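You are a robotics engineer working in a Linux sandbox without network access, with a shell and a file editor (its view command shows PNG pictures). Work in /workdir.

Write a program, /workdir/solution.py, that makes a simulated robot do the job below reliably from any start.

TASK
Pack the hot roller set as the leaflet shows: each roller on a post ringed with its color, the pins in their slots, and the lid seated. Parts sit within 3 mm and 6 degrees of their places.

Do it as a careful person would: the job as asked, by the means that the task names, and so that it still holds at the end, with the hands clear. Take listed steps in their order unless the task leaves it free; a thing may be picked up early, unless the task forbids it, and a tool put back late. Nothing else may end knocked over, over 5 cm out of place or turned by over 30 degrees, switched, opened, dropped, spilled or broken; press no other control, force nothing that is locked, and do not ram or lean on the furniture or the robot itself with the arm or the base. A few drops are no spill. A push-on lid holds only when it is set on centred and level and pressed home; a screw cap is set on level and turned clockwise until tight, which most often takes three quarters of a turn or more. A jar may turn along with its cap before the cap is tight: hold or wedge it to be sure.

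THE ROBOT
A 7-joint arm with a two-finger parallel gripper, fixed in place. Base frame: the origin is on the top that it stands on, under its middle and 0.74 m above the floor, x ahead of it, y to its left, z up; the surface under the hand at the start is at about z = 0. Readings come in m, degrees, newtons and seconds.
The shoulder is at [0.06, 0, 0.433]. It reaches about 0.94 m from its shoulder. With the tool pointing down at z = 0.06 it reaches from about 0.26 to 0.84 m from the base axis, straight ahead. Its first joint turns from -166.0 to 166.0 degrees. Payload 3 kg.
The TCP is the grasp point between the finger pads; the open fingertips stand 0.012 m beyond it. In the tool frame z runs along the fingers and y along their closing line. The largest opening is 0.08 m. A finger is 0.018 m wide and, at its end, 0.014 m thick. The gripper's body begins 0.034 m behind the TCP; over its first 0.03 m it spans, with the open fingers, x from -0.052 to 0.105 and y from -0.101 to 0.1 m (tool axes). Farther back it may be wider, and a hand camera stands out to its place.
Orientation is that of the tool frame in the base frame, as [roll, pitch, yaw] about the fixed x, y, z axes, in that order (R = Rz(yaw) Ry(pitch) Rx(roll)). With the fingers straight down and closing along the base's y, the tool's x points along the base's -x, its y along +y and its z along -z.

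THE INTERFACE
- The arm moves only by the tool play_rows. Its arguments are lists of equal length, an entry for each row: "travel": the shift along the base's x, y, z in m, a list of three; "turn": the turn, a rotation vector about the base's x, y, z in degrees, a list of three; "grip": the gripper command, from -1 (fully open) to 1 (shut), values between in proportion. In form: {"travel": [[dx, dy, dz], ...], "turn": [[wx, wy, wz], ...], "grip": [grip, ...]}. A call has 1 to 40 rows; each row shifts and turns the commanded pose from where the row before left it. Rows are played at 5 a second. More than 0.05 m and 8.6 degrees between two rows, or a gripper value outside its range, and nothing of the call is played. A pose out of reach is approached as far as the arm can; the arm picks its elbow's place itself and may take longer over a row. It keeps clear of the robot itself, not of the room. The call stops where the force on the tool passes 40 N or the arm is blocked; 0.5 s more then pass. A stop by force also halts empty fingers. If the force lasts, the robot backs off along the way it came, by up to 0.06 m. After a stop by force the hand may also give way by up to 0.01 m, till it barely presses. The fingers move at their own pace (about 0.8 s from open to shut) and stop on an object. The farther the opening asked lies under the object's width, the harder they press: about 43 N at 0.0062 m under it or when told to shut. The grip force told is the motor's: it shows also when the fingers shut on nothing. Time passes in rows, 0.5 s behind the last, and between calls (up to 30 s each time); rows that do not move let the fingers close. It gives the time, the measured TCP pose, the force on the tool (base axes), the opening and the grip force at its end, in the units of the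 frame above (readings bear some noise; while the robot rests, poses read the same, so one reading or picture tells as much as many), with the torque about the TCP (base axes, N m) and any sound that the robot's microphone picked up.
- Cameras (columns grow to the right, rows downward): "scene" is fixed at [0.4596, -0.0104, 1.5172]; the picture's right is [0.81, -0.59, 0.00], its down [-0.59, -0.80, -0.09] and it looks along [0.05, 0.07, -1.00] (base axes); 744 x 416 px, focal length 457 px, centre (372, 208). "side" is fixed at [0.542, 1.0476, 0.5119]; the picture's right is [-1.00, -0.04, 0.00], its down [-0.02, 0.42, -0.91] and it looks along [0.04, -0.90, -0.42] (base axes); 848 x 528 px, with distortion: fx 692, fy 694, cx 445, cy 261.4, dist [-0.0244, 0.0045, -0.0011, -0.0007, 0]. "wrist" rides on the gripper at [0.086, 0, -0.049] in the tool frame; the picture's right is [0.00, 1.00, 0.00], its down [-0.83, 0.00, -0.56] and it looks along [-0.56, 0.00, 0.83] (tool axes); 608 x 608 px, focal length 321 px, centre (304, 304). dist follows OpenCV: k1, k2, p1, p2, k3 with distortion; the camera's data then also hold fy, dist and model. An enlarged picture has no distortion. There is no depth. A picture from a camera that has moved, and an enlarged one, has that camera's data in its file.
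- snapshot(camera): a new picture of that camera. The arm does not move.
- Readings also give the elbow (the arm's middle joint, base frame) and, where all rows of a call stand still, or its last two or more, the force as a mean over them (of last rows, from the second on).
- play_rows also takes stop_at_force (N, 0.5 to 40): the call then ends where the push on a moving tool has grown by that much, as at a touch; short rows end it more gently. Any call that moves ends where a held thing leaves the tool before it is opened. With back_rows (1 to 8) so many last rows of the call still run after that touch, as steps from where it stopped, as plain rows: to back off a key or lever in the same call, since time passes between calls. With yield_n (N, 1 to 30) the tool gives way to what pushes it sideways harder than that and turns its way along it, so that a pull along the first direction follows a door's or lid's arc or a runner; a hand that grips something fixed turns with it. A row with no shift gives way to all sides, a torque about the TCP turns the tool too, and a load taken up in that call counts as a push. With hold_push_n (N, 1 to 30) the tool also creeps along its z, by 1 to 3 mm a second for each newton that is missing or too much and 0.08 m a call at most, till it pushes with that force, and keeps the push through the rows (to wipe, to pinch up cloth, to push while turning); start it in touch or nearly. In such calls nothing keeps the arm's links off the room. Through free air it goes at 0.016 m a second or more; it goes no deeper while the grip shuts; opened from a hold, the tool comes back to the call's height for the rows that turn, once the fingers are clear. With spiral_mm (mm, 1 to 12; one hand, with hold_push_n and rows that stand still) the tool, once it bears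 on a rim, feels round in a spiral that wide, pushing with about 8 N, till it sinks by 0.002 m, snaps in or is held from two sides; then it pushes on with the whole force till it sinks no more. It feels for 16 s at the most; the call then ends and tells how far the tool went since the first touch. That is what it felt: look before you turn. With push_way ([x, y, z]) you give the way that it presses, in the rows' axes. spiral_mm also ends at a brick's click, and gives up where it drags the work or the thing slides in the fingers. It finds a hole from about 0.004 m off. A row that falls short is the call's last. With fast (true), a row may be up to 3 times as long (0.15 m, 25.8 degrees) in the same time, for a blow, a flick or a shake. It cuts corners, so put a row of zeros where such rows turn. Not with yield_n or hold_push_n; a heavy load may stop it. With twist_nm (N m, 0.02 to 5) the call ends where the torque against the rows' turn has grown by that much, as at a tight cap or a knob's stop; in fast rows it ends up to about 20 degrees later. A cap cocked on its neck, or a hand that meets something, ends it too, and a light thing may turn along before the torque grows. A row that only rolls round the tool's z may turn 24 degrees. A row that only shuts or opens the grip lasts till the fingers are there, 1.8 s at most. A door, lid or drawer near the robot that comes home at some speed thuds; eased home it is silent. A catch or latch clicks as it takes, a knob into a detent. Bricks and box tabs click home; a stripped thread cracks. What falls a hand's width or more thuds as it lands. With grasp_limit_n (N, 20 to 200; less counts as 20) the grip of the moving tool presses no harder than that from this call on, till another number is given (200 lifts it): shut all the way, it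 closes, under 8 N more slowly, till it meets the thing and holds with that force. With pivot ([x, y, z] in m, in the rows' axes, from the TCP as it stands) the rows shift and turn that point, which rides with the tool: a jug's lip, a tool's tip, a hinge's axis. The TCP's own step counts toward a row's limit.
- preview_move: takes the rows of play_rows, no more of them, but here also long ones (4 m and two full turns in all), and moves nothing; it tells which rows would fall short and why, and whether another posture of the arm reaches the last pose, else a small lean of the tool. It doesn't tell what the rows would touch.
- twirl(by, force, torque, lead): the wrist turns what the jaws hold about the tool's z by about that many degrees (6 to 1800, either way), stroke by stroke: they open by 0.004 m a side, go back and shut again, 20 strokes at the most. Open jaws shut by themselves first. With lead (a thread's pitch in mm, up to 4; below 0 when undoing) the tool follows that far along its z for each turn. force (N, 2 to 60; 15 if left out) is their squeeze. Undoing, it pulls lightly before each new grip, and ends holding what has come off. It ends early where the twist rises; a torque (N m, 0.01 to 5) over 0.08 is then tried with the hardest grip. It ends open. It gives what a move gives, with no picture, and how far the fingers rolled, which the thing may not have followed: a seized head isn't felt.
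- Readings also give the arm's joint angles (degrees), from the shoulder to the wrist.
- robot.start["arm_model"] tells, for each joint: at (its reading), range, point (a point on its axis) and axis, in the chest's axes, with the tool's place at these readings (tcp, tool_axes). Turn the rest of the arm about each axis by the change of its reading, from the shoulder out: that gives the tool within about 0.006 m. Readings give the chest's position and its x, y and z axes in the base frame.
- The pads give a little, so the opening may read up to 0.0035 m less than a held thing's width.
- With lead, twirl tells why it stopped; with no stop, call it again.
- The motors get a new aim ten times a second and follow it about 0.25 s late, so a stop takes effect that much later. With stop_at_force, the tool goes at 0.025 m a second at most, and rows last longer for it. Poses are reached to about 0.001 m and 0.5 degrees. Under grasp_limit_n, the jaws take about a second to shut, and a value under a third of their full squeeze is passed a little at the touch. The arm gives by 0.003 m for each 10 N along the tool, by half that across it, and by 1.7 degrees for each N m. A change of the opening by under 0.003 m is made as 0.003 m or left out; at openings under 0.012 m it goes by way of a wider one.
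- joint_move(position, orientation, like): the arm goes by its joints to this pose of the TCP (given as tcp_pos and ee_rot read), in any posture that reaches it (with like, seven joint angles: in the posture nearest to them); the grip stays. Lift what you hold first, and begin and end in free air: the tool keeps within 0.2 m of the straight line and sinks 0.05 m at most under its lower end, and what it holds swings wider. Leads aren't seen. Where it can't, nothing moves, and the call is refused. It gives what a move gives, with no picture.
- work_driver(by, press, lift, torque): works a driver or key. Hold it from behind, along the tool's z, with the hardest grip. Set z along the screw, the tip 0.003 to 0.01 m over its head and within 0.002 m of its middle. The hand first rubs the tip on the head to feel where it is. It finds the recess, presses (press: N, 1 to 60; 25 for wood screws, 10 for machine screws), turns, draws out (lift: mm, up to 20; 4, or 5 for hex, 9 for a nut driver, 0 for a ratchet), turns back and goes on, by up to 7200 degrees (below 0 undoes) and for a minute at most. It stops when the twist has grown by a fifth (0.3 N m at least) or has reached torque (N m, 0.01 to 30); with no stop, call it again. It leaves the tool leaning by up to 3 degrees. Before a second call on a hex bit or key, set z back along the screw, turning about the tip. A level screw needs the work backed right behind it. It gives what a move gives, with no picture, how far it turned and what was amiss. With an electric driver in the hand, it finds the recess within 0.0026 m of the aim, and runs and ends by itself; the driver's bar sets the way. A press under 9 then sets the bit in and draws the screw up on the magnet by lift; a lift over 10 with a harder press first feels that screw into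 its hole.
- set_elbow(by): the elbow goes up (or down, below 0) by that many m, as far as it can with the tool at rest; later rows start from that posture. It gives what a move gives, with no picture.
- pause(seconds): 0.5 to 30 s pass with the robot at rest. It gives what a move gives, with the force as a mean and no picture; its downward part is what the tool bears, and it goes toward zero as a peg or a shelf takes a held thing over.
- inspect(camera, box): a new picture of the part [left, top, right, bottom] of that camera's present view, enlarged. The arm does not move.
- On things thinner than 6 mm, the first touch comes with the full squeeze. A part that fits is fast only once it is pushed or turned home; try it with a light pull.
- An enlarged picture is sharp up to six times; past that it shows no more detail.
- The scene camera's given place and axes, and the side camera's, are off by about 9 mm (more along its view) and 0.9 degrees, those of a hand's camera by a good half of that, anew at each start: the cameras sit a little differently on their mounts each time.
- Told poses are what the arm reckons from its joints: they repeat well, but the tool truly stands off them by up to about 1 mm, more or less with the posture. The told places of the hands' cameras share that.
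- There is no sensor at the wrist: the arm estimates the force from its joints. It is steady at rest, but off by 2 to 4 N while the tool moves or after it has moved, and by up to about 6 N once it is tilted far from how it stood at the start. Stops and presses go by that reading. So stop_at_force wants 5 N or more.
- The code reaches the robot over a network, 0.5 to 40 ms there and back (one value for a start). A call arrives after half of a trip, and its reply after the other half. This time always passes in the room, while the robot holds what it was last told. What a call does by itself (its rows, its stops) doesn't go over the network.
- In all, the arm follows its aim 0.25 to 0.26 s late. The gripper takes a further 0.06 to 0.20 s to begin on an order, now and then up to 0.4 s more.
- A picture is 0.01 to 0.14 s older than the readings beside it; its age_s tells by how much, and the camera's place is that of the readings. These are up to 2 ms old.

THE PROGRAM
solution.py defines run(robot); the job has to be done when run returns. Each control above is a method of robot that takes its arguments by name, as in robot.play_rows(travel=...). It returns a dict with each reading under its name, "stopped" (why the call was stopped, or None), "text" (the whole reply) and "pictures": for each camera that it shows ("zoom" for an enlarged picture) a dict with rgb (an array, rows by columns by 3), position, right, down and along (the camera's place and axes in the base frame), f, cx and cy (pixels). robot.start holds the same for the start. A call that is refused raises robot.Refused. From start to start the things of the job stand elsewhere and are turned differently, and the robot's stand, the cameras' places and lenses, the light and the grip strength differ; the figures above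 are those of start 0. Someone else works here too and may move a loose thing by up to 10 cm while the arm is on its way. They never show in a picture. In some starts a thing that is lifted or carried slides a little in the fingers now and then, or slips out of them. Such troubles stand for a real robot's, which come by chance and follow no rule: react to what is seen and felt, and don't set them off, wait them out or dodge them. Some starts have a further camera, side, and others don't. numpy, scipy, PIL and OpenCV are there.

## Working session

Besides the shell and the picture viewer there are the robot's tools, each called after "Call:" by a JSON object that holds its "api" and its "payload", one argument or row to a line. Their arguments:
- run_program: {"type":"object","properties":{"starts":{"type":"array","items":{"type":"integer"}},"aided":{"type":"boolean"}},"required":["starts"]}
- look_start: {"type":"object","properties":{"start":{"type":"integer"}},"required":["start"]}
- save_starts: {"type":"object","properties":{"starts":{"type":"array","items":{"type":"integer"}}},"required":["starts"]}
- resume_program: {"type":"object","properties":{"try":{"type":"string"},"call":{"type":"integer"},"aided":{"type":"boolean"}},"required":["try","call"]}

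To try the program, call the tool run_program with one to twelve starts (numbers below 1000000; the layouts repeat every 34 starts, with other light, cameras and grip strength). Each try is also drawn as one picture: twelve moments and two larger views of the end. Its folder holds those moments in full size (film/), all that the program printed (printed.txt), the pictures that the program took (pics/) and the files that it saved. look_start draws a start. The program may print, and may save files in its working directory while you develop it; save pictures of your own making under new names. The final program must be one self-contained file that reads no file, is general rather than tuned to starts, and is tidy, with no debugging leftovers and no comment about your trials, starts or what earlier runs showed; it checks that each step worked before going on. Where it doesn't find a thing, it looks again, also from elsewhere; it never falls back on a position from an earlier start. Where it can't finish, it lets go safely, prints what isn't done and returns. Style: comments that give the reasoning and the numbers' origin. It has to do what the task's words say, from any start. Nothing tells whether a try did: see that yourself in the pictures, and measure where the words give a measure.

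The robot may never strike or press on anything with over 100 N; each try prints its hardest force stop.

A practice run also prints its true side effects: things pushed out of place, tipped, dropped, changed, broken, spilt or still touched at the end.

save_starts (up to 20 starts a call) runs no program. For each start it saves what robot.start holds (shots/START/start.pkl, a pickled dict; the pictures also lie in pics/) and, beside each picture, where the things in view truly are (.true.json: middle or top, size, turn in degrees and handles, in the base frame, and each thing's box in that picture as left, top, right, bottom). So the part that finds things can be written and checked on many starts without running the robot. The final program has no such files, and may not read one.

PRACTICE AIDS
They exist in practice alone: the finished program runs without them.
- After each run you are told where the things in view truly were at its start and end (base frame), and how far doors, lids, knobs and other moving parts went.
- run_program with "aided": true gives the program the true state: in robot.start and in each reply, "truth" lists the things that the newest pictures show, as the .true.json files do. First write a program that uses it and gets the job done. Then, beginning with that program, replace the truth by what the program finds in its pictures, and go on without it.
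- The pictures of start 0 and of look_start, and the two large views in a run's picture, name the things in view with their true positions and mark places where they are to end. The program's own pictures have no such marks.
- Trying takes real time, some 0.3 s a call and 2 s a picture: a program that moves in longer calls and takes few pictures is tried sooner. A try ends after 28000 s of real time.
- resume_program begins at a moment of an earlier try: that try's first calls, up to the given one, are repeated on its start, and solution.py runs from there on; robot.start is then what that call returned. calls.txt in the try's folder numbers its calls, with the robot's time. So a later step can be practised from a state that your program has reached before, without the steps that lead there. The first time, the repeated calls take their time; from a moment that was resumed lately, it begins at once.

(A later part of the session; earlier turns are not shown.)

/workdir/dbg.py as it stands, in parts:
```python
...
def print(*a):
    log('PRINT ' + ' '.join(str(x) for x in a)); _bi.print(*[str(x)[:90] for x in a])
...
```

Call:
{"api": "run_program", "payload": {
  "starts": [182,183,184,185,186,187,188,189,190,191,192,193]
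}}

```text
start 182: the program ran to its end; ended at 492 s after 361 calls; force stops 0; side effects: none; picture: runs/037_start182/film.png
truly, at the start (base frame, m): roller heater middle [0.397, -0.333, 0.046], turned -95.0 degrees; jumbo roller middle [0.32, -0.781, 0.031], turned 27.0 degrees; jumbo roller middle [0.389, -0.659, 0.031], turned -46.0 degrees; jumbo roller middle [0.512, -0.537, 0.031], turned 31.0 degrees; jumbo roller middle [0.134, -0.757, 0.031], turned 157.0 degrees; large roller middle [0.223, -0.349, 0.031], turned -133.0 degrees; large roller middle [0.133, -0.608, 0.031], turned -54.0 degrees; large roller middle [0.23, -0.456, 0.031], turned -179.0 degrees; small roller middle [0.157, -0.442, 0.031], turned -70.0 degrees; small roller middle [0.479, -0.672, 0.031], turned 12.0 degrees; roller pin middle [0.147, -0.206, 0.035], turned -83.0 degrees; roller pin middle [0.177, -0.202, 0.035], turned -83.0 degrees; roller pin middle [0.207, -0.198, 0.035], turned -83.0 degrees; roller pin middle [0.233, -0.195, 0.035], turned -83.0 degrees; roller pin middle [0.263, -0.191, 0.035], turned -83.0 degrees; roller lid middle [0.328, 0.085, 0.051], turned -25.0 degrees
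truly, at the end (base frame, m): roller heater middle [0.397, -0.333, 0.046], turned -95.0 degrees; jumbo roller middle [0.438, -0.226, 0.077], turned 69.0 degrees; jumbo roller middle [0.434, -0.281, 0.077], turned -51.0 degrees; jumbo roller middle [0.424, -0.39, 0.077], turned -4.0 degrees; jumbo roller middle [0.429, -0.336, 0.077], turned 168.0 degrees; large roller middle [0.372, -0.216, 0.077], turned -122.0 degrees; large roller middle [0.368, -0.263, 0.077], turned -59.0 degrees; large roller middle [0.364, -0.31, 0.077], turned 160.0 degrees; small roller middle [0.36, -0.354, 0.077], turned -76.0 degrees; small roller middle [0.357, -0.395, 0.077], turned 8.0 degrees; roller pin middle [0.409, -0.448, 0.08], turned -95.0 degrees; roller pin middle [0.386, -0.446, 0.08], turned -95.0 degrees; roller pin middle [0.362, -0.444, 0.08], turned -95.0 degrees; roller pin middle [0.434, -0.45, 0.08], turned -95.0 degrees; roller pin middle [0.338, -0.441, 0.08], turned -95.0 degrees; roller lid middle [0.398, -0.332, 0.09], turned -95.0 degrees
Done: all rollers and pins are packed and the lid is seated.

start 183: the program ran to its end; ended at 572 s after 393 calls; force stops 0; side effects: none; picture: runs/037_start183/film.png
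truly, at the start (base frame, m): roller heater middle [0.156, 0.446, 0.046], turned -5.0 degrees; jumbo roller middle [0.403, 0.16, 0.031], turned 74.0 degrees; jumbo roller middle [0.398, -0.074, 0.031], turned 29.0 degrees; jumbo roller middle [0.381, 0.347, 0.031], turned 86.0 degrees; jumbo roller middle [0.297, -0.108, 0.031], turned -34.0 degrees; large roller middle [0.465, 0.147, 0.031], turned 160.0 degrees; large roller middle [0.419, 0.265, 0.031], turned 130.0 degrees; large roller middle [0.139, 0.25, 0.031], turned -159.0 degrees; small roller middle [0.226, 0.154, 0.031], turned 177.0 degrees; small roller middle [0.31, 0.277, 0.031], turned 13.0 degrees; roller pin middle [0.084, 0.593, 0.035], turned -89.0 degrees; roller pin middle [0.114, 0.593, 0.035], turned -89.0 degrees; roller pin middle [0.144, 0.594, 0.035], turned -89.0 degrees; roller pin middle [0.171, 0.595, 0.035], turned -89.0 degrees; roller pin middle [0.201, 0.595, 0.035], turned -89.0 degrees; roller lid middle [0.175, 0.781, 0.051], turned 11.0 degrees
truly, at the end (base frame, m): roller heater middle [0.156, 0.446, 0.046], turned -5.0 degrees; jumbo roller middle [0.104, 0.482, 0.077], turned 159.0 degrees; jumbo roller middle [0.214, 0.473, 0.077], turned 145.0 degrees; jumbo roller middle [0.159, 0.477, 0.077], turned 155.0 degrees; jumbo roller middle [0.05, 0.488, 0.077], turned 66.0 degrees; large roller middle [0.086, 0.416, 0.077], turned 140.0 degrees; large roller middle [0.133, 0.413, 0.077], turned 110.0 degrees; large roller middle [0.04, 0.421, 0.077], turned -120.0 degrees; small roller middle [0.218, 0.405, 0.077], turned -83.0 degrees; small roller middle [0.177, 0.408, 0.077], turned 83.0 degrees; roller pin middle [0.271, 0.461, 0.08], turned 175.0 degrees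; roller pin middle [0.268, 0.437, 0.08], turned -5.0 degrees; roller pin middle [0.273, 0.482, 0.08], turned 175.0 degrees; roller pin middle [0.267, 0.41, 0.08], turned -5.0 degrees; roller pin middle [0.265, 0.389, 0.08], turned 175.0 degrees; roller lid middle [0.157, 0.446, 0.09], turned 175.0 degrees
Setback: the lid slipped out of the fingers.
Done: all rollers and pins are packed and the lid is seated.

start 184: the program ran to its end; ended at 521 s after 377 calls; force stops 0; side effects: none; picture: runs/037_start184/film.png
truly, at the start (base frame, m): roller heater middle [0.317, 0.146, 0.046], turned -10.0 degrees; jumbo roller middle [0.279, -0.1, 0.031], turned 106.0 degrees; jumbo roller middle [0.21, -0.358, 0.031], turned -108.0 degrees; jumbo roller middle [0.354, -0.215, 0.031], turned -86.0 degrees; jumbo roller middle [0.387, -0.325, 0.031], turned -130.0 degrees; large roller middle [0.213, -0.006, 0.031], turned -110.0 degrees; large roller middle [0.189, -0.18, 0.031], turned 164.0 degrees; large roller middle [0.247, -0.172, 0.031], turned -16.0 degrees; small roller middle [0.336, -0.088, 0.031], turned 106.0 degrees; small roller middle [0.416, -0.124, 0.031], turned 125.0 degrees; roller pin middle [0.233, 0.322, 0.035], turned -102.0 degrees; roller pin middle [0.263, 0.316, 0.035], turned -102.0 degrees; roller pin middle [0.292, 0.31, 0.035], turned -102.0 degrees; roller pin middle [0.318, 0.305, 0.035], turned -102.0 degrees; roller pin middle [0.347, 0.299, 0.035], turned -102.0 degrees; roller lid middle [0.325, 0.534, 0.051], turned -105.0 degrees
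truly, at the end (base frame, m): roller heater middle [0.317, 0.146, 0.046], turned -10.0 degrees; jumbo roller middle [0.377, 0.169, 0.077], turned 171.0 degrees; jumbo roller middle [0.269, 0.187, 0.077], turned -29.0 degrees; jumbo roller middle [0.215, 0.196, 0.077], turned 8.0 degrees; jumbo roller middle [0.322, 0.178, 0.077], turned -70.0 degrees; large roller middle [0.292, 0.115, 0.077], turned -151.0 degrees; large roller middle [0.199, 0.13, 0.077], turned -131.0 degrees; large roller middle [0.246, 0.123, 0.077], turned 20.0 degrees; small roller middle [0.375, 0.101, 0.077], turned 65.0 degrees; small roller middle [0.335, 0.108, 0.077], turned 145.0 degrees; roller pin middle [0.433, 0.149, 0.08], turned 170.0 degrees; roller pin middle [0.437, 0.175, 0.08], turned 170.0 degrees; roller pin middle [0.428, 0.128, 0.08], turned 170.0 degrees; roller pin middle [0.424, 0.104, 0.08], turned 170.0 degrees; roller pin middle [0.421, 0.078, 0.08], turned 170.0 degrees; roller lid middle [0.317, 0.147, 0.09], turned 170.0 degrees
Done: all rollers and pins are packed and the lid is seated.

start 185: the program ran to its end; ended at 1652 s after 1208 calls; force stops 0; side effects: none; picture: runs/037_start185/film.png
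truly, at the start (base frame, m): roller heater middle [0.344, 0.378, 0.046], turned -85.0 degrees; jumbo roller middle [0.322, -0.138, 0.031], turned 23.0 degrees; jumbo roller middle [0.095, 0.252, 0.031], turned -66.0 degrees; jumbo roller middle [0.486, 0.049, 0.031], turned 56.0 degrees; jumbo roller middle [0.252, -0.004, 0.031], turned 102.0 degrees; large roller middle [0.408, 0.006, 0.031], turned 139.0 degrees; large roller middle [0.398, 0.136, 0.031], turned -133.0 degrees; large roller middle [0.203, 0.187, 0.031], turned -114.0 degrees; small roller middle [0.248, 0.099, 0.031], turned 165.0 degrees; small roller middle [0.327, 0.031, 0.031], turned -115.0 degrees; roller pin middle [0.276, 0.633, 0.035], turned -77.0 degrees; roller pin middle [0.305, 0.64, 0.035], turned -77.0 degrees; roller pin middle [0.334, 0.646, 0.035], turned -77.0 degrees; roller pin middle [0.361, 0.652, 0.035], turned -77.0 degrees; roller pin middle [0.39, 0.659, 0.035], turned -77.0 degrees; roller lid middle [0.206, 0.836, 0.051], turned 152.0 degrees
truly, at the end (base frame, m): roller heater middle [0.344, 0.378, 0.046], turned -85.0 degrees; jumbo roller middle [0.377, 0.38, 0.077], turned 103.0 degrees; jumbo roller middle [0.367, 0.491, 0.077], turned -77.0 degrees; jumbo roller middle [0.372, 0.435, 0.077], turned 106.0 degrees; jumbo roller middle [0.381, 0.326, 0.077], turned 169.0 degrees; large roller middle [0.308, 0.394, 0.077], turned -156.0 degrees; large roller middle [0.3, 0.489, 0.077], turned -53.0 degrees; large roller middle [0.304, 0.441, 0.077], turned -4.0 degrees; small roller middle [0.315, 0.31, 0.077], turned -175.0 degrees; small roller middle [0.311, 0.351, 0.077], turned -64.0 degrees; roller pin middle [0.378, 0.268, 0.08], turned -85.0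 degrees; roller pin middle [0.402, 0.269, 0.08], turned -85.0 degrees; roller pin middle [0.331, 0.264, 0.08], turned -85.0 degrees; roller pin middle [0.355, 0.265, 0.08], turned -85.0 degrees; roller pin middle [0.307, 0.262, 0.08], turned -85.0 degrees; roller lid middle [0.206, 0.836, 0.051], turned 152.0 degrees
Setback: a lid is not to be seen.
Setback: a lid is not to be seen.
Setback: a lid is not to be seen.
Setback: a lid is not to be seen.
Setback: a lid is not to be seen.
Setback: a lid is not to be seen.
Setback: a lid is not to be seen.
Setback: a lid is not to be seen.
Setback: a lid is not to be seen.
Setback: a lid is not to be seen.
Setback: a lid is not to be seen.
Setback: a lid is not to be seen.
Setback: a lid is not to be seen.
Setback: a lid is not to be seen.
Setback: a lid is not to be seen.
Setback: a lid is not to be seen.
Setback: a lid is not to be seen.
Not done; still to be packed: 1 x lid.

start 186: the program ran to its end; ended at 557 s after 407 calls; force stops 0; side effects: none; picture: runs/037_start186/film.png
truly, at the start (base frame, m): roller heater middle [0.172, -0.324, 0.046], turned 175.0 degrees; jumbo roller middle [0.348, -0.604, 0.031], turned 145.0 degrees; jumbo roller middle [0.185, -0.691, 0.031], turned -28.0 degrees; jumbo roller middle [0.364, -0.501, 0.031], turned -26.0 degrees; jumbo roller middle [0.408, -0.683, 0.031], turned -125.0 degrees; large roller middle [0.171, -0.785, 0.031], turned 59.0 degrees; large roller middle [0.45, -0.542, 0.031], turned 17.0 degrees; large roller middle [0.341, -0.68, 0.031], turned -133.0 degrees; small roller middle [0.261, -0.6, 0.031], turned 90.0 degrees; small roller middle [0.369, -0.742, 0.031], turned -177.0 degrees; roller pin middle [0.308, -0.094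, 0.035], turned -118.0 degrees; roller pin middle [0.335, -0.108, 0.035], turned -118.0 degrees; roller pin middle [0.362, -0.122, 0.035], turned -118.0 degrees; roller pin middle [0.385, -0.134, 0.035], turned -118.0 degrees; roller pin middle [0.412, -0.148, 0.035], turned -118.0 degrees; roller lid middle [0.326, 0.07, 0.051], turned 167.0 degrees
truly, at the end (base frame, m): roller heater middle [0.172, -0.324, 0.046], turned 175.0 degrees; jumbo roller middle [0.224, -0.361, 0.077], turned 140.0 degrees; jumbo roller middle [0.114, -0.352, 0.077], turned -18.0 degrees; jumbo roller middle [0.279, -0.366, 0.077], turned -17.0 degrees; jumbo roller middle [0.17, -0.357, 0.077], turned -115.0 degrees; large roller middle [0.289, -0.299, 0.077], turned 83.0 degrees; large roller middle [0.195, -0.291, 0.077], turned 55.0 degrees; large roller middle [0.241, -0.295, 0.077], turned -63.0 degrees; small roller middle [0.11, -0.284, 0.077], turned 100.0 degrees; small roller middle [0.151, -0.287, 0.077], turned -123.0 degrees; roller pin middle [0.059, -0.316, 0.08], turned 175.0 degrees; roller pin middle [0.057, -0.34, 0.08], turned 175.0 degrees; roller pin middle [0.064, -0.266, 0.08], turned 175.0 degrees; roller pin middle [0.055, -0.361, 0.08], turned 175.0 degrees; roller pin middle [0.062, -0.289, 0.08], turned 175.0 degrees; roller lid middle [0.172, -0.324, 0.09], turned 175.0 degrees
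Setback: the lid slipped out of the fingers.
Setback: the lid slipped out of the fingers.
Done: all rollers and pins are packed and the lid is seated.

start 187: the program ran to its end; ended at 512 s after 376 calls; force stops 0; side effects: none; picture: runs/037_start187/film.png
truly, at the start (base frame, m): roller heater middle [0.387, 0.209, 0.046], turned 146.0 degrees; jumbo roller middle [0.599, 0.027, 0.031], turned 59.0 degrees; jumbo roller middle [0.316, -0.223, 0.031], turned 163.0 degrees; jumbo roller middle [0.257, -0.286, 0.031], turned 167.0 degrees; jumbo roller middle [0.44, -0.221, 0.031], turned 64.0 degrees; large roller middle [0.348, -0.043, 0.031], turned -133.0 degrees; large roller middle [0.349, -0.144, 0.031], turned 52.0 degrees; large roller middle [0.465, -0.081, 0.031], turned -23.0 degrees; small roller middle [0.219, -0.122, 0.031], turned -114.0 degrees; small roller middle [0.539, -0.03, 0.031], turned -111.0 degrees; roller pin middle [0.564, 0.313, 0.035], turned -147.0 degrees; roller pin middle [0.581, 0.288, 0.035], turned -147.0 degrees; roller pin middle [0.597, 0.263, 0.035], turned -147.0 degrees; roller pin middle [0.612, 0.241, 0.035], turned -147.0 degrees; roller pin middle [0.628, 0.216, 0.035], turned -147.0 degrees; roller lid middle [0.853, 0.342, 0.051], turned -84.0 degrees
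truly, at the end (base frame, m): roller heater middle [0.387, 0.21, 0.046], turned 146.0 degrees; jumbo roller middle [0.46, 0.121, 0.077], turned 39.0 degrees; jumbo roller middle [0.323, 0.214, 0.077], turned -81.0 degrees; jumbo roller middle [0.369, 0.184, 0.077], turned -153.0 degrees; jumbo roller middle [0.415, 0.153, 0.077], turned 134.0 degrees; large roller middle [0.423, 0.228, 0.077], turned -122.0 degrees; large roller middle [0.501, 0.175, 0.077], turned 48.0 degrees; large roller middle [0.462, 0.201, 0.077], turned -43.0 degrees; small roller middle [0.352, 0.275, 0.077], turned 1.0 degrees; small roller middle [0.386, 0.252, 0.077], turned -11.0 degrees; roller pin middle [0.293, 0.272, 0.08], turned -34.0 degrees; roller pin middle [0.266, 0.233, 0.08], turned -34.0 degrees; roller pin middle [0.308, 0.294, 0.08], turned 146.0 degrees; roller pin middle [0.32, 0.312, 0.08], turned 146.0 degrees; roller pin middle [0.28, 0.254, 0.08], turned 146.0 degrees; roller lid middle [0.386, 0.209, 0.09], turned 146.0 degrees
Done: all rollers and pins are packed and the lid is seated.

start 188: the program ran to its end; ended at 528 s after 384 calls; force stops 0; side effects: none; picture: runs/037_start188/film.png
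truly, at the start (base frame, m): roller heater middle [0.467, 0.121, 0.046], turned 139.0 degrees; jumbo roller middle [0.273, -0.036, 0.031], turned 96.0 degrees; jumbo roller middle [0.479, -0.105, 0.031], turned 111.0 degrees; jumbo roller middle [0.213, -0.388, 0.031], turned 58.0 degrees; jumbo roller middle [0.305, -0.247, 0.031], turned -123.0 degrees; large roller middle [0.374, -0.141, 0.031], turned 57.0 degrees; large roller middle [0.036, -0.248, 0.031], turned -144.0 degrees; large roller middle [0.356, 0.0, 0.031], turned -159.0 degrees; small roller middle [0.097, -0.289, 0.031], turned -31.0 degrees; small roller middle [0.432, -0.179, 0.031], turned -117.0 degrees; roller pin middle [0.478, 0.312, 0.035], turned -138.0 degrees; roller pin middle [0.498, 0.29, 0.035], turned -138.0 degrees; roller pin middle [0.518, 0.268, 0.035], turned -138.0 degrees; roller pin middle [0.536, 0.248, 0.035], turned -138.0 degrees; roller pin middle [0.556, 0.226, 0.035], turned -138.0 degrees; roller lid middle [0.788, 0.22, 0.051], turned -37.0 degrees
truly, at the end (base frame, m): roller heater middle [0.467, 0.121, 0.046], turned 139.0 degrees; jumbo roller middle [0.529, 0.024, 0.077], turned 100.0 degrees; jumbo roller middle [0.404, 0.133, 0.077], turned 115.0 degrees; jumbo roller middle [0.487, 0.06, 0.077], turned 108.0 degrees; jumbo roller middle [0.446, 0.097, 0.077], turned -88.0 degrees; large roller middle [0.54, 0.103, 0.077], turned 46.0 degrees; large roller middle [0.575, 0.072, 0.077], turned -51.0 degrees; large roller middle [0.505, 0.134, 0.077], turned 175.0 degrees; small roller middle [0.471, 0.163, 0.077], turned 18.0 degrees; small roller middle [0.441, 0.189, 0.077], turned -7.0 degrees; roller pin middle [0.35, 0.158, 0.08], turned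 -41.0 degrees; roller pin middle [0.367, 0.177, 0.08], turned 139.0 degrees; roller pin middle [0.398, 0.214, 0.08], turned 139.0 degrees; roller pin middle [0.412, 0.23, 0.08], turned -41.0 degrees; roller pin middle [0.381, 0.194, 0.08], turned -41.0 degrees; roller lid middle [0.467, 0.12, 0.09], turned -41.0 degrees
Done: all rollers and pins are packed and the lid is seated.

start 189: the program ran to its end; ended at 513 s after 368 calls; force stops 0; side effects: none; picture: runs/037_start189/film.png
truly, at the start (base frame, m): roller heater middle [0.252, 0.258, 0.046], turned -93.0 degrees; jumbo roller middle [0.32, -0.084, 0.031], turned 129.0 degrees; jumbo roller middle [0.084, 0.36, 0.031], turned -131.0 degrees; jumbo roller middle [0.455, 0.202, 0.031], turned -157.0 degrees; jumbo roller middle [0.209, -0.179, 0.031], turned 157.0 degrees; large roller middle [0.216, 0.048, 0.031], turned -121.0 degrees; large roller middle [0.412, 0.058, 0.031], turned -86.0 degrees; large roller middle [0.424, -0.049, 0.031], turned -168.0 degrees; small roller middle [0.391, 0.382, 0.031], turned 177.0 degrees; small roller middle [0.379, -0.102, 0.031], turned -11.0 degrees; roller pin middle [0.272, 0.506, 0.035], turned -97.0 degrees; roller pin middle [0.302, 0.502, 0.035], turned -97.0 degrees; roller pin middle [0.331, 0.498, 0.035], turned -97.0 degrees; roller pin middle [0.358, 0.495, 0.035], turned -97.0 degrees; roller pin middle [0.388, 0.491, 0.035], turned -97.0 degrees; roller lid middle [0.296, 0.678, 0.051], turned 10.0 degrees
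truly, at the end (base frame, m): roller heater middle [0.253, 0.258, 0.046], turned -94.0 degrees; jumbo roller middle [0.285, 0.255, 0.077], turned -159.0 degrees; jumbo roller middle [0.292, 0.365, 0.077], turned -165.0 degrees; jumbo roller middle [0.281, 0.201, 0.077], turned -145.0 degrees; jumbo roller middle [0.288, 0.311, 0.077], turned -101.0 degrees; large roller middle [0.225, 0.374, 0.077], turned -4.0 degrees; large roller middle [0.222, 0.327, 0.077], turned 0.0 degrees; large roller middle [0.219, 0.279, 0.077], turned -82.0 degrees; small roller middle [0.217, 0.235, 0.077], turned -172.0 degrees; small roller middle [0.214, 0.194, 0.077], turned 44.0 degrees; roller pin middle [0.199, 0.148, 0.08], turned -94.0 degrees; roller pin middle [0.245, 0.144, 0.08], turned -94.0 degrees; roller pin middle [0.271, 0.143, 0.08], turned -94.0 degrees; roller pin middle [0.223, 0.146, 0.08], turned -94.0 degrees; roller pin middle [0.295, 0.142, 0.08], turned -94.0 degrees; roller lid middle [0.253, 0.258, 0.09], turned 86.0 degrees
Done: all rollers and pins are packed and the lid is seated.

start 190: the program ran to its end; ended at 507 s after 374 calls; force stops 0; side effects: none; picture: runs/037_start190/film.png
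truly, at the start (base frame, m): roller heater middle [0.355, -0.089, 0.046], turned -142.0 degrees; jumbo roller middle [0.244, -0.391, 0.031], turned -83.0 degrees; jumbo roller middle [0.129, -0.201, 0.031], turned -167.0 degrees; jumbo roller middle [0.183, -0.453, 0.031], turned 4.0 degrees; jumbo roller middle [0.174, -0.286, 0.031], turned -159.0 degrees; large roller middle [0.148, -0.386, 0.031], turned 26.0 degrees; large roller middle [0.046, -0.213, 0.031], turned 71.0 degrees; large roller middle [0.287, 0.082, 0.031], turned -41.0 degrees; small roller middle [-0.015, -0.461, 0.031], turned -11.0 degrees; small roller middle [0.376, -0.264, 0.031], turned 169.0 degrees; roller pin middle [0.399, 0.165, 0.035], turned -134.0 degrees; roller pin middle [0.421, 0.144, 0.035], turned -134.0 degrees; roller pin middle [0.442, 0.123, 0.035], turned -134.0 degrees; roller pin middle [0.461, 0.104, 0.035], turned -134.0 degrees; roller pin middle [0.483, 0.083, 0.035], turned -134.0 degrees; roller lid middle [0.663, 0.209, 0.051], turned -158.0 degrees
truly, at the end (base frame, m): roller heater middle [0.355, -0.089, 0.046], turned -142.0 degrees; jumbo roller middle [0.375, -0.114, 0.077], turned -44.0 degrees; jumbo roller middle [0.419, -0.08, 0.077], turned -113.0 degrees; jumbo roller middle [0.333, -0.149, 0.077], turned 57.0 degrees; jumbo roller middle [0.462, -0.046, 0.077], turned -105.0 degrees; large roller middle [0.35, -0.049, 0.077], turned 139.0 degrees; large roller middle [0.423, 0.009, 0.077], turned 139.0 degrees; large roller middle [0.386, -0.02, 0.077], turned -18.0 degrees; small roller middle [0.282, -0.103, 0.077], turned 57.0 degrees; small roller middle [0.315, -0.078, 0.077], turned -168.0 degrees; roller pin middle [0.238, -0.123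, 0.08], turned -142.0 degrees; roller pin middle [0.253, -0.142, 0.08], turned -142.0 degrees; roller pin middle [0.268, -0.161, 0.08], turned -142.0 degrees; roller pin middle [0.281, -0.177, 0.08], turned -142.0 degrees; roller pin middle [0.298, -0.198, 0.08], turned -142.0 degrees; roller lid middle [0.355, -0.088, 0.09], turned -142.0 degrees
Done: all rollers and pins are packed and the lid is seated.

start 191: the program ran to its end; ended at 502 s after 364 calls; force stops 0; side effects: none; picture: runs/037_start191/film.png
truly, at the start (base frame, m): roller heater middle [0.504, 0.186, 0.046], turned 143.0 degrees; jumbo roller middle [0.518, -0.069, 0.031], turned -79.0 degrees; jumbo roller middle [0.266, 0.121, 0.031], turned -117.0 degrees; jumbo roller middle [0.183, -0.224, 0.031], turned 142.0 degrees; jumbo roller middle [0.469, -0.007, 0.031], turned -170.0 degrees; large roller middle [0.323, -0.087, 0.031], turned 142.0 degrees; large roller middle [0.367, -0.162, 0.031], turned -123.0 degrees; large roller middle [0.36, -0.352, 0.031], turned -20.0 degrees; small roller middle [0.411, 0.022, 0.031], turned -20.0 degrees; small roller middle [0.418, -0.122, 0.031], turned -27.0 degrees; roller pin middle [0.583, 0.427, 0.035], turned -133.0 degrees; roller pin middle [0.604, 0.406, 0.035], turned -133.0 degrees; roller pin middle [0.626, 0.386, 0.035], turned -133.0 degrees; roller pin middle [0.646, 0.368, 0.035], turned -133.0 degrees; roller pin middle [0.668, 0.347, 0.035], turned -133.0 degrees; roller lid middle [0.825, 0.42, 0.051], turned -28.0 degrees
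truly, at the end (base frame, m): roller heater middle [0.505, 0.186, 0.046], turned 143.0 degrees; jumbo roller middle [0.485, 0.16, 0.077], turned -86.0 degrees; jumbo roller middle [0.442, 0.193, 0.077], turned -109.0 degrees; jumbo roller middle [0.573, 0.094, 0.077], turned -150.0 degrees; jumbo roller middle [0.53, 0.127, 0.077], turned -178.0 degrees; large roller middle [0.579, 0.173, 0.077], turned 134.0 degrees; large roller middle [0.616, 0.145, 0.077], turned -114.0 degrees; large roller middle [0.541, 0.202, 0.077], turned 34.0 degrees; small roller middle [0.474, 0.253, 0.077], turned 65.0 degrees; small roller middle [0.506, 0.229, 0.077], turned -34.0 degrees; roller pin middle [0.444, 0.294, 0.08], turned -37.0 degrees; roller pin middle [0.428, 0.272, 0.08], turned -37.0 degrees; roller pin middle [0.413, 0.253, 0.08], turned -37.0 degrees; roller pin middle [0.385, 0.215, 0.08], turned -37.0 degrees; roller pin middle [0.399, 0.234, 0.08], turned -37.0 degrees; roller lid middle [0.505, 0.186, 0.09], turned -37.0 degrees
Done: all rollers and pins are packed and the lid is seated.

start 192: the program ran to its end; ended at 519 s after 368 calls; force stops 0; side effects: none; picture: runs/037_start192/film.png
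truly, at the start (base frame, m): roller heater middle [0.183, 0.362, 0.046], turned -31.0 degrees; jumbo roller middle [0.372, 0.166, 0.031], turned 44.0 degrees; jumbo roller middle [0.225, 0.006, 0.031], turned -176.0 degrees; jumbo roller middle [0.246, 0.131, 0.031], turned 166.0 degrees; jumbo roller middle [0.337, 0.088, 0.031], turned -17.0 degrees; large roller middle [0.41, 0.282, 0.031], turned 117.0 degrees; large roller middle [0.327, 0.026, 0.031], turned -100.0 degrees; large roller middle [0.403, 0.55, 0.031], turned -130.0 degrees; small roller middle [0.271, -0.096, 0.031], turned 23.0 degrees; small roller middle [0.311, 0.155, 0.031], turned -5.0 degrees; roller pin middle [0.203, 0.625, 0.035], turned -120.0 degrees; roller pin middle [0.23, 0.61, 0.035], turned -120.0 degrees; roller pin middle [0.256, 0.596, 0.035], turned -120.0 degrees; roller pin middle [0.279, 0.583, 0.035], turned -120.0 degrees; roller pin middle [0.305, 0.568, 0.035], turned -120.0 degrees; roller lid middle [0.274, 0.791, 0.051], turned 169.0 degrees
truly, at the end (base frame, m): roller heater middle [0.183, 0.362, 0.046], turned -31.0 degrees; jumbo roller middle [0.247, 0.362, 0.077], turned 103.0 degrees; jumbo roller middle [0.104, 0.445, 0.077], turned -101.0 degrees; jumbo roller middle [0.2, 0.39, 0.077], turned -135.0 degrees; jumbo roller middle [0.152, 0.417, 0.077], turned 57.0 degrees; large roller middle [0.107, 0.366, 0.077], turned -123.0 degrees; large roller middle [0.067, 0.39, 0.077], turned -26.0 degrees; large roller middle [0.148, 0.342, 0.077], turned -41.0 degrees; small roller middle [0.221, 0.299, 0.077], turned 126.0 degrees; small roller middle [0.186, 0.32, 0.077], turned 71.0 degrees; roller pin middle [0.304, 0.345, 0.08], turned -31.0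 degrees; roller pin middle [0.291, 0.324, 0.08], turned -31.0 degrees; roller pin middle [0.279, 0.304, 0.08], turned -30.0 degrees; roller pin middle [0.268, 0.283, 0.08], turned -31.0 degrees; roller pin middle [0.255, 0.263, 0.08], turned -31.0 degrees; roller lid middle [0.183, 0.363, 0.09], turned 149.0 degrees
Done: all rollers and pins are packed and the lid is seated.

start 193: the program ran to its end; ended at 575 s after 420 calls; force stops 0; side effects: none; picture: runs/037_start193/film.png
truly, at the start (base frame, m): roller heater middle [0.287, -0.229, 0.046], turned -87.0 degrees; jumbo roller middle [0.319, -0.563, 0.031], turned -76.0 degrees; jumbo roller middle [0.122, -0.502, 0.031], turned -78.0 degrees; jumbo roller middle [0.433, -0.366, 0.031], turned -2.0 degrees; jumbo roller middle [0.096, -0.283, 0.031], turned 87.0 degrees; large roller middle [0.386, -0.573, 0.031], turned 134.0 degrees; large roller middle [0.188, -0.501, 0.031], turned 120.0 degrees; large roller middle [0.374, -0.443, 0.031], turned 15.0 degrees; small roller middle [0.206, -0.693, 0.031], turned -139.0 degrees; small roller middle [0.417, -0.283, 0.031], turned 116.0 degrees; roller pin middle [0.272, 0.054, 0.035], turned -124.0 degrees; roller pin middle [0.296, 0.037, 0.035], turned -124.0 degrees; roller pin middle [0.321, 0.02, 0.035], turned -124.0 degrees; roller pin middle [0.343, 0.005, 0.035], turned -124.0 degrees; roller pin middle [0.368, -0.012, 0.035], turned -124.0 degrees; roller lid middle [0.248, 0.265, 0.051], turned 118.0 degrees
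truly, at the end (base frame, m): roller heater middle [0.287, -0.23, 0.046], turned -87.0 degrees; jumbo roller middle [0.314, -0.119, 0.077], turned -28.0 degrees; jumbo roller middle [0.319, -0.228, 0.077], turned -59.0 degrees; jumbo roller middle [0.321, -0.283, 0.077], turned -15.0 degrees; jumbo roller middle [0.317, -0.173, 0.077], turned 104.0 degrees; large roller middle [0.249, -0.164, 0.077], turned 122.0 degrees; large roller middle [0.247, -0.118, 0.077], turned 138.0 degrees; large roller middle [0.251, -0.212, 0.077], turned -12.0 degrees; small roller middle [0.253, -0.255, 0.077], turned -136.0 degrees; small roller middle [0.255, -0.297, 0.077], turned -60.0 degrees; roller pin middle [0.243, -0.345, 0.08], turned 93.0 degrees; roller pin middle [0.267, -0.344, 0.08], turned 93.0 degrees; roller pin middle [0.34, -0.34, 0.08], turned 92.0 degrees; roller pin middle [0.294, -0.342, 0.08], turned 93.0 degrees; roller pin middle [0.318, -0.342, 0.08], turned 93.0 degrees; roller lid middle [0.286, -0.231, 0.09], turned -87.0 degrees
Setback: there is no free way for the arm.
Done: all rollers and pins are packed and the lid is seated.
```

```bash
cd /workdir && cp solution.py good_037.py && ls runs/037_start185/pics/*_wrist.png | wc -l && python3 -c "
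from PIL import Image
import glob
fs=sorted(glob.glob('runs/037_start185/pics/*_wrist.png'),key=lambda f:int(f.split('/')[-1].split('_')[0]))[1:]
print(len(fs)); 
sel=[0,1,2,6,7,8,11,12,13,14,15,16]
W=400
im=Image.new('RGB',(W*4,W*3))
for i,k in enumerate(sel): im.paste(Image.open(fs[k]).resize((W,W)),(W*(i%4),W*(i//4)))
im.save('pics/m185.png'); print([fs[k][-14:] for k in sel])
"; rm -f m180.png; sed -n 1,211p src/a_geometry.py | grep -n -A12 -E "^PAINT|^CONTRAST"
```

```text
328
327
['/004_wrist.png', '/008_wrist.png', '/011_wrist.png', '/027_wrist.png', '/031_wrist.png', '/036_wrist.png', '/048_wrist.png', '/051_wrist.png', '/054_wrist.png', '/058_wrist.png', '/062_wrist.png', '/066_wrist.png']
57:PAINT = {'jumbo': (262, 295, 0.25), 'lid': (295, 322, 0.25), 'large': (322, 360, 0.25),
58-         'small': (165, 195, 0.45), 'pin': (42, 62, 0.65)}
59-# Sums of red, green and blue that fall off at the edge of a paint, whatever lies behind it.
60:CONTRAST = {'jumbo': (0.4, -1, 0.6), 'lid': (0.6, -1, 0.4), 'large': (1, -0.9, -0.1),
61-            'small': (-1, 0.55, 0.45), 'pin': (0.5, 0.5, -1), 'paper': (1, 0, -0.7),
62-            'bright': (0.33, 0.33, 0.33), 'dark': (-0.33, -0.33, -0.33)}
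63-
64-# ---------------------------------------------------------------------------------------------
65-# The robot, from its data sheet, its arm model and pictures of it. The hand's frame is the
66-# tool's, turned so that z points up the fingers and x the way the camera looks.
67-
68-TOOL_TO_HAND = np.diag([-1.0, 1.0, -1.0])
69-CAMERA = (-0.086, 0.0, 0.049)
70-SHOULDER = np.array([0.06, 0.0, 0.433])
71-WRIST_HEIGHT, WRIST_OFFSET = 0.207, 0.088    # from the TCP to joint 6: up the hand, then across
72-UPPER_ARM, FOREARM = 0.3266, 0.3928
```

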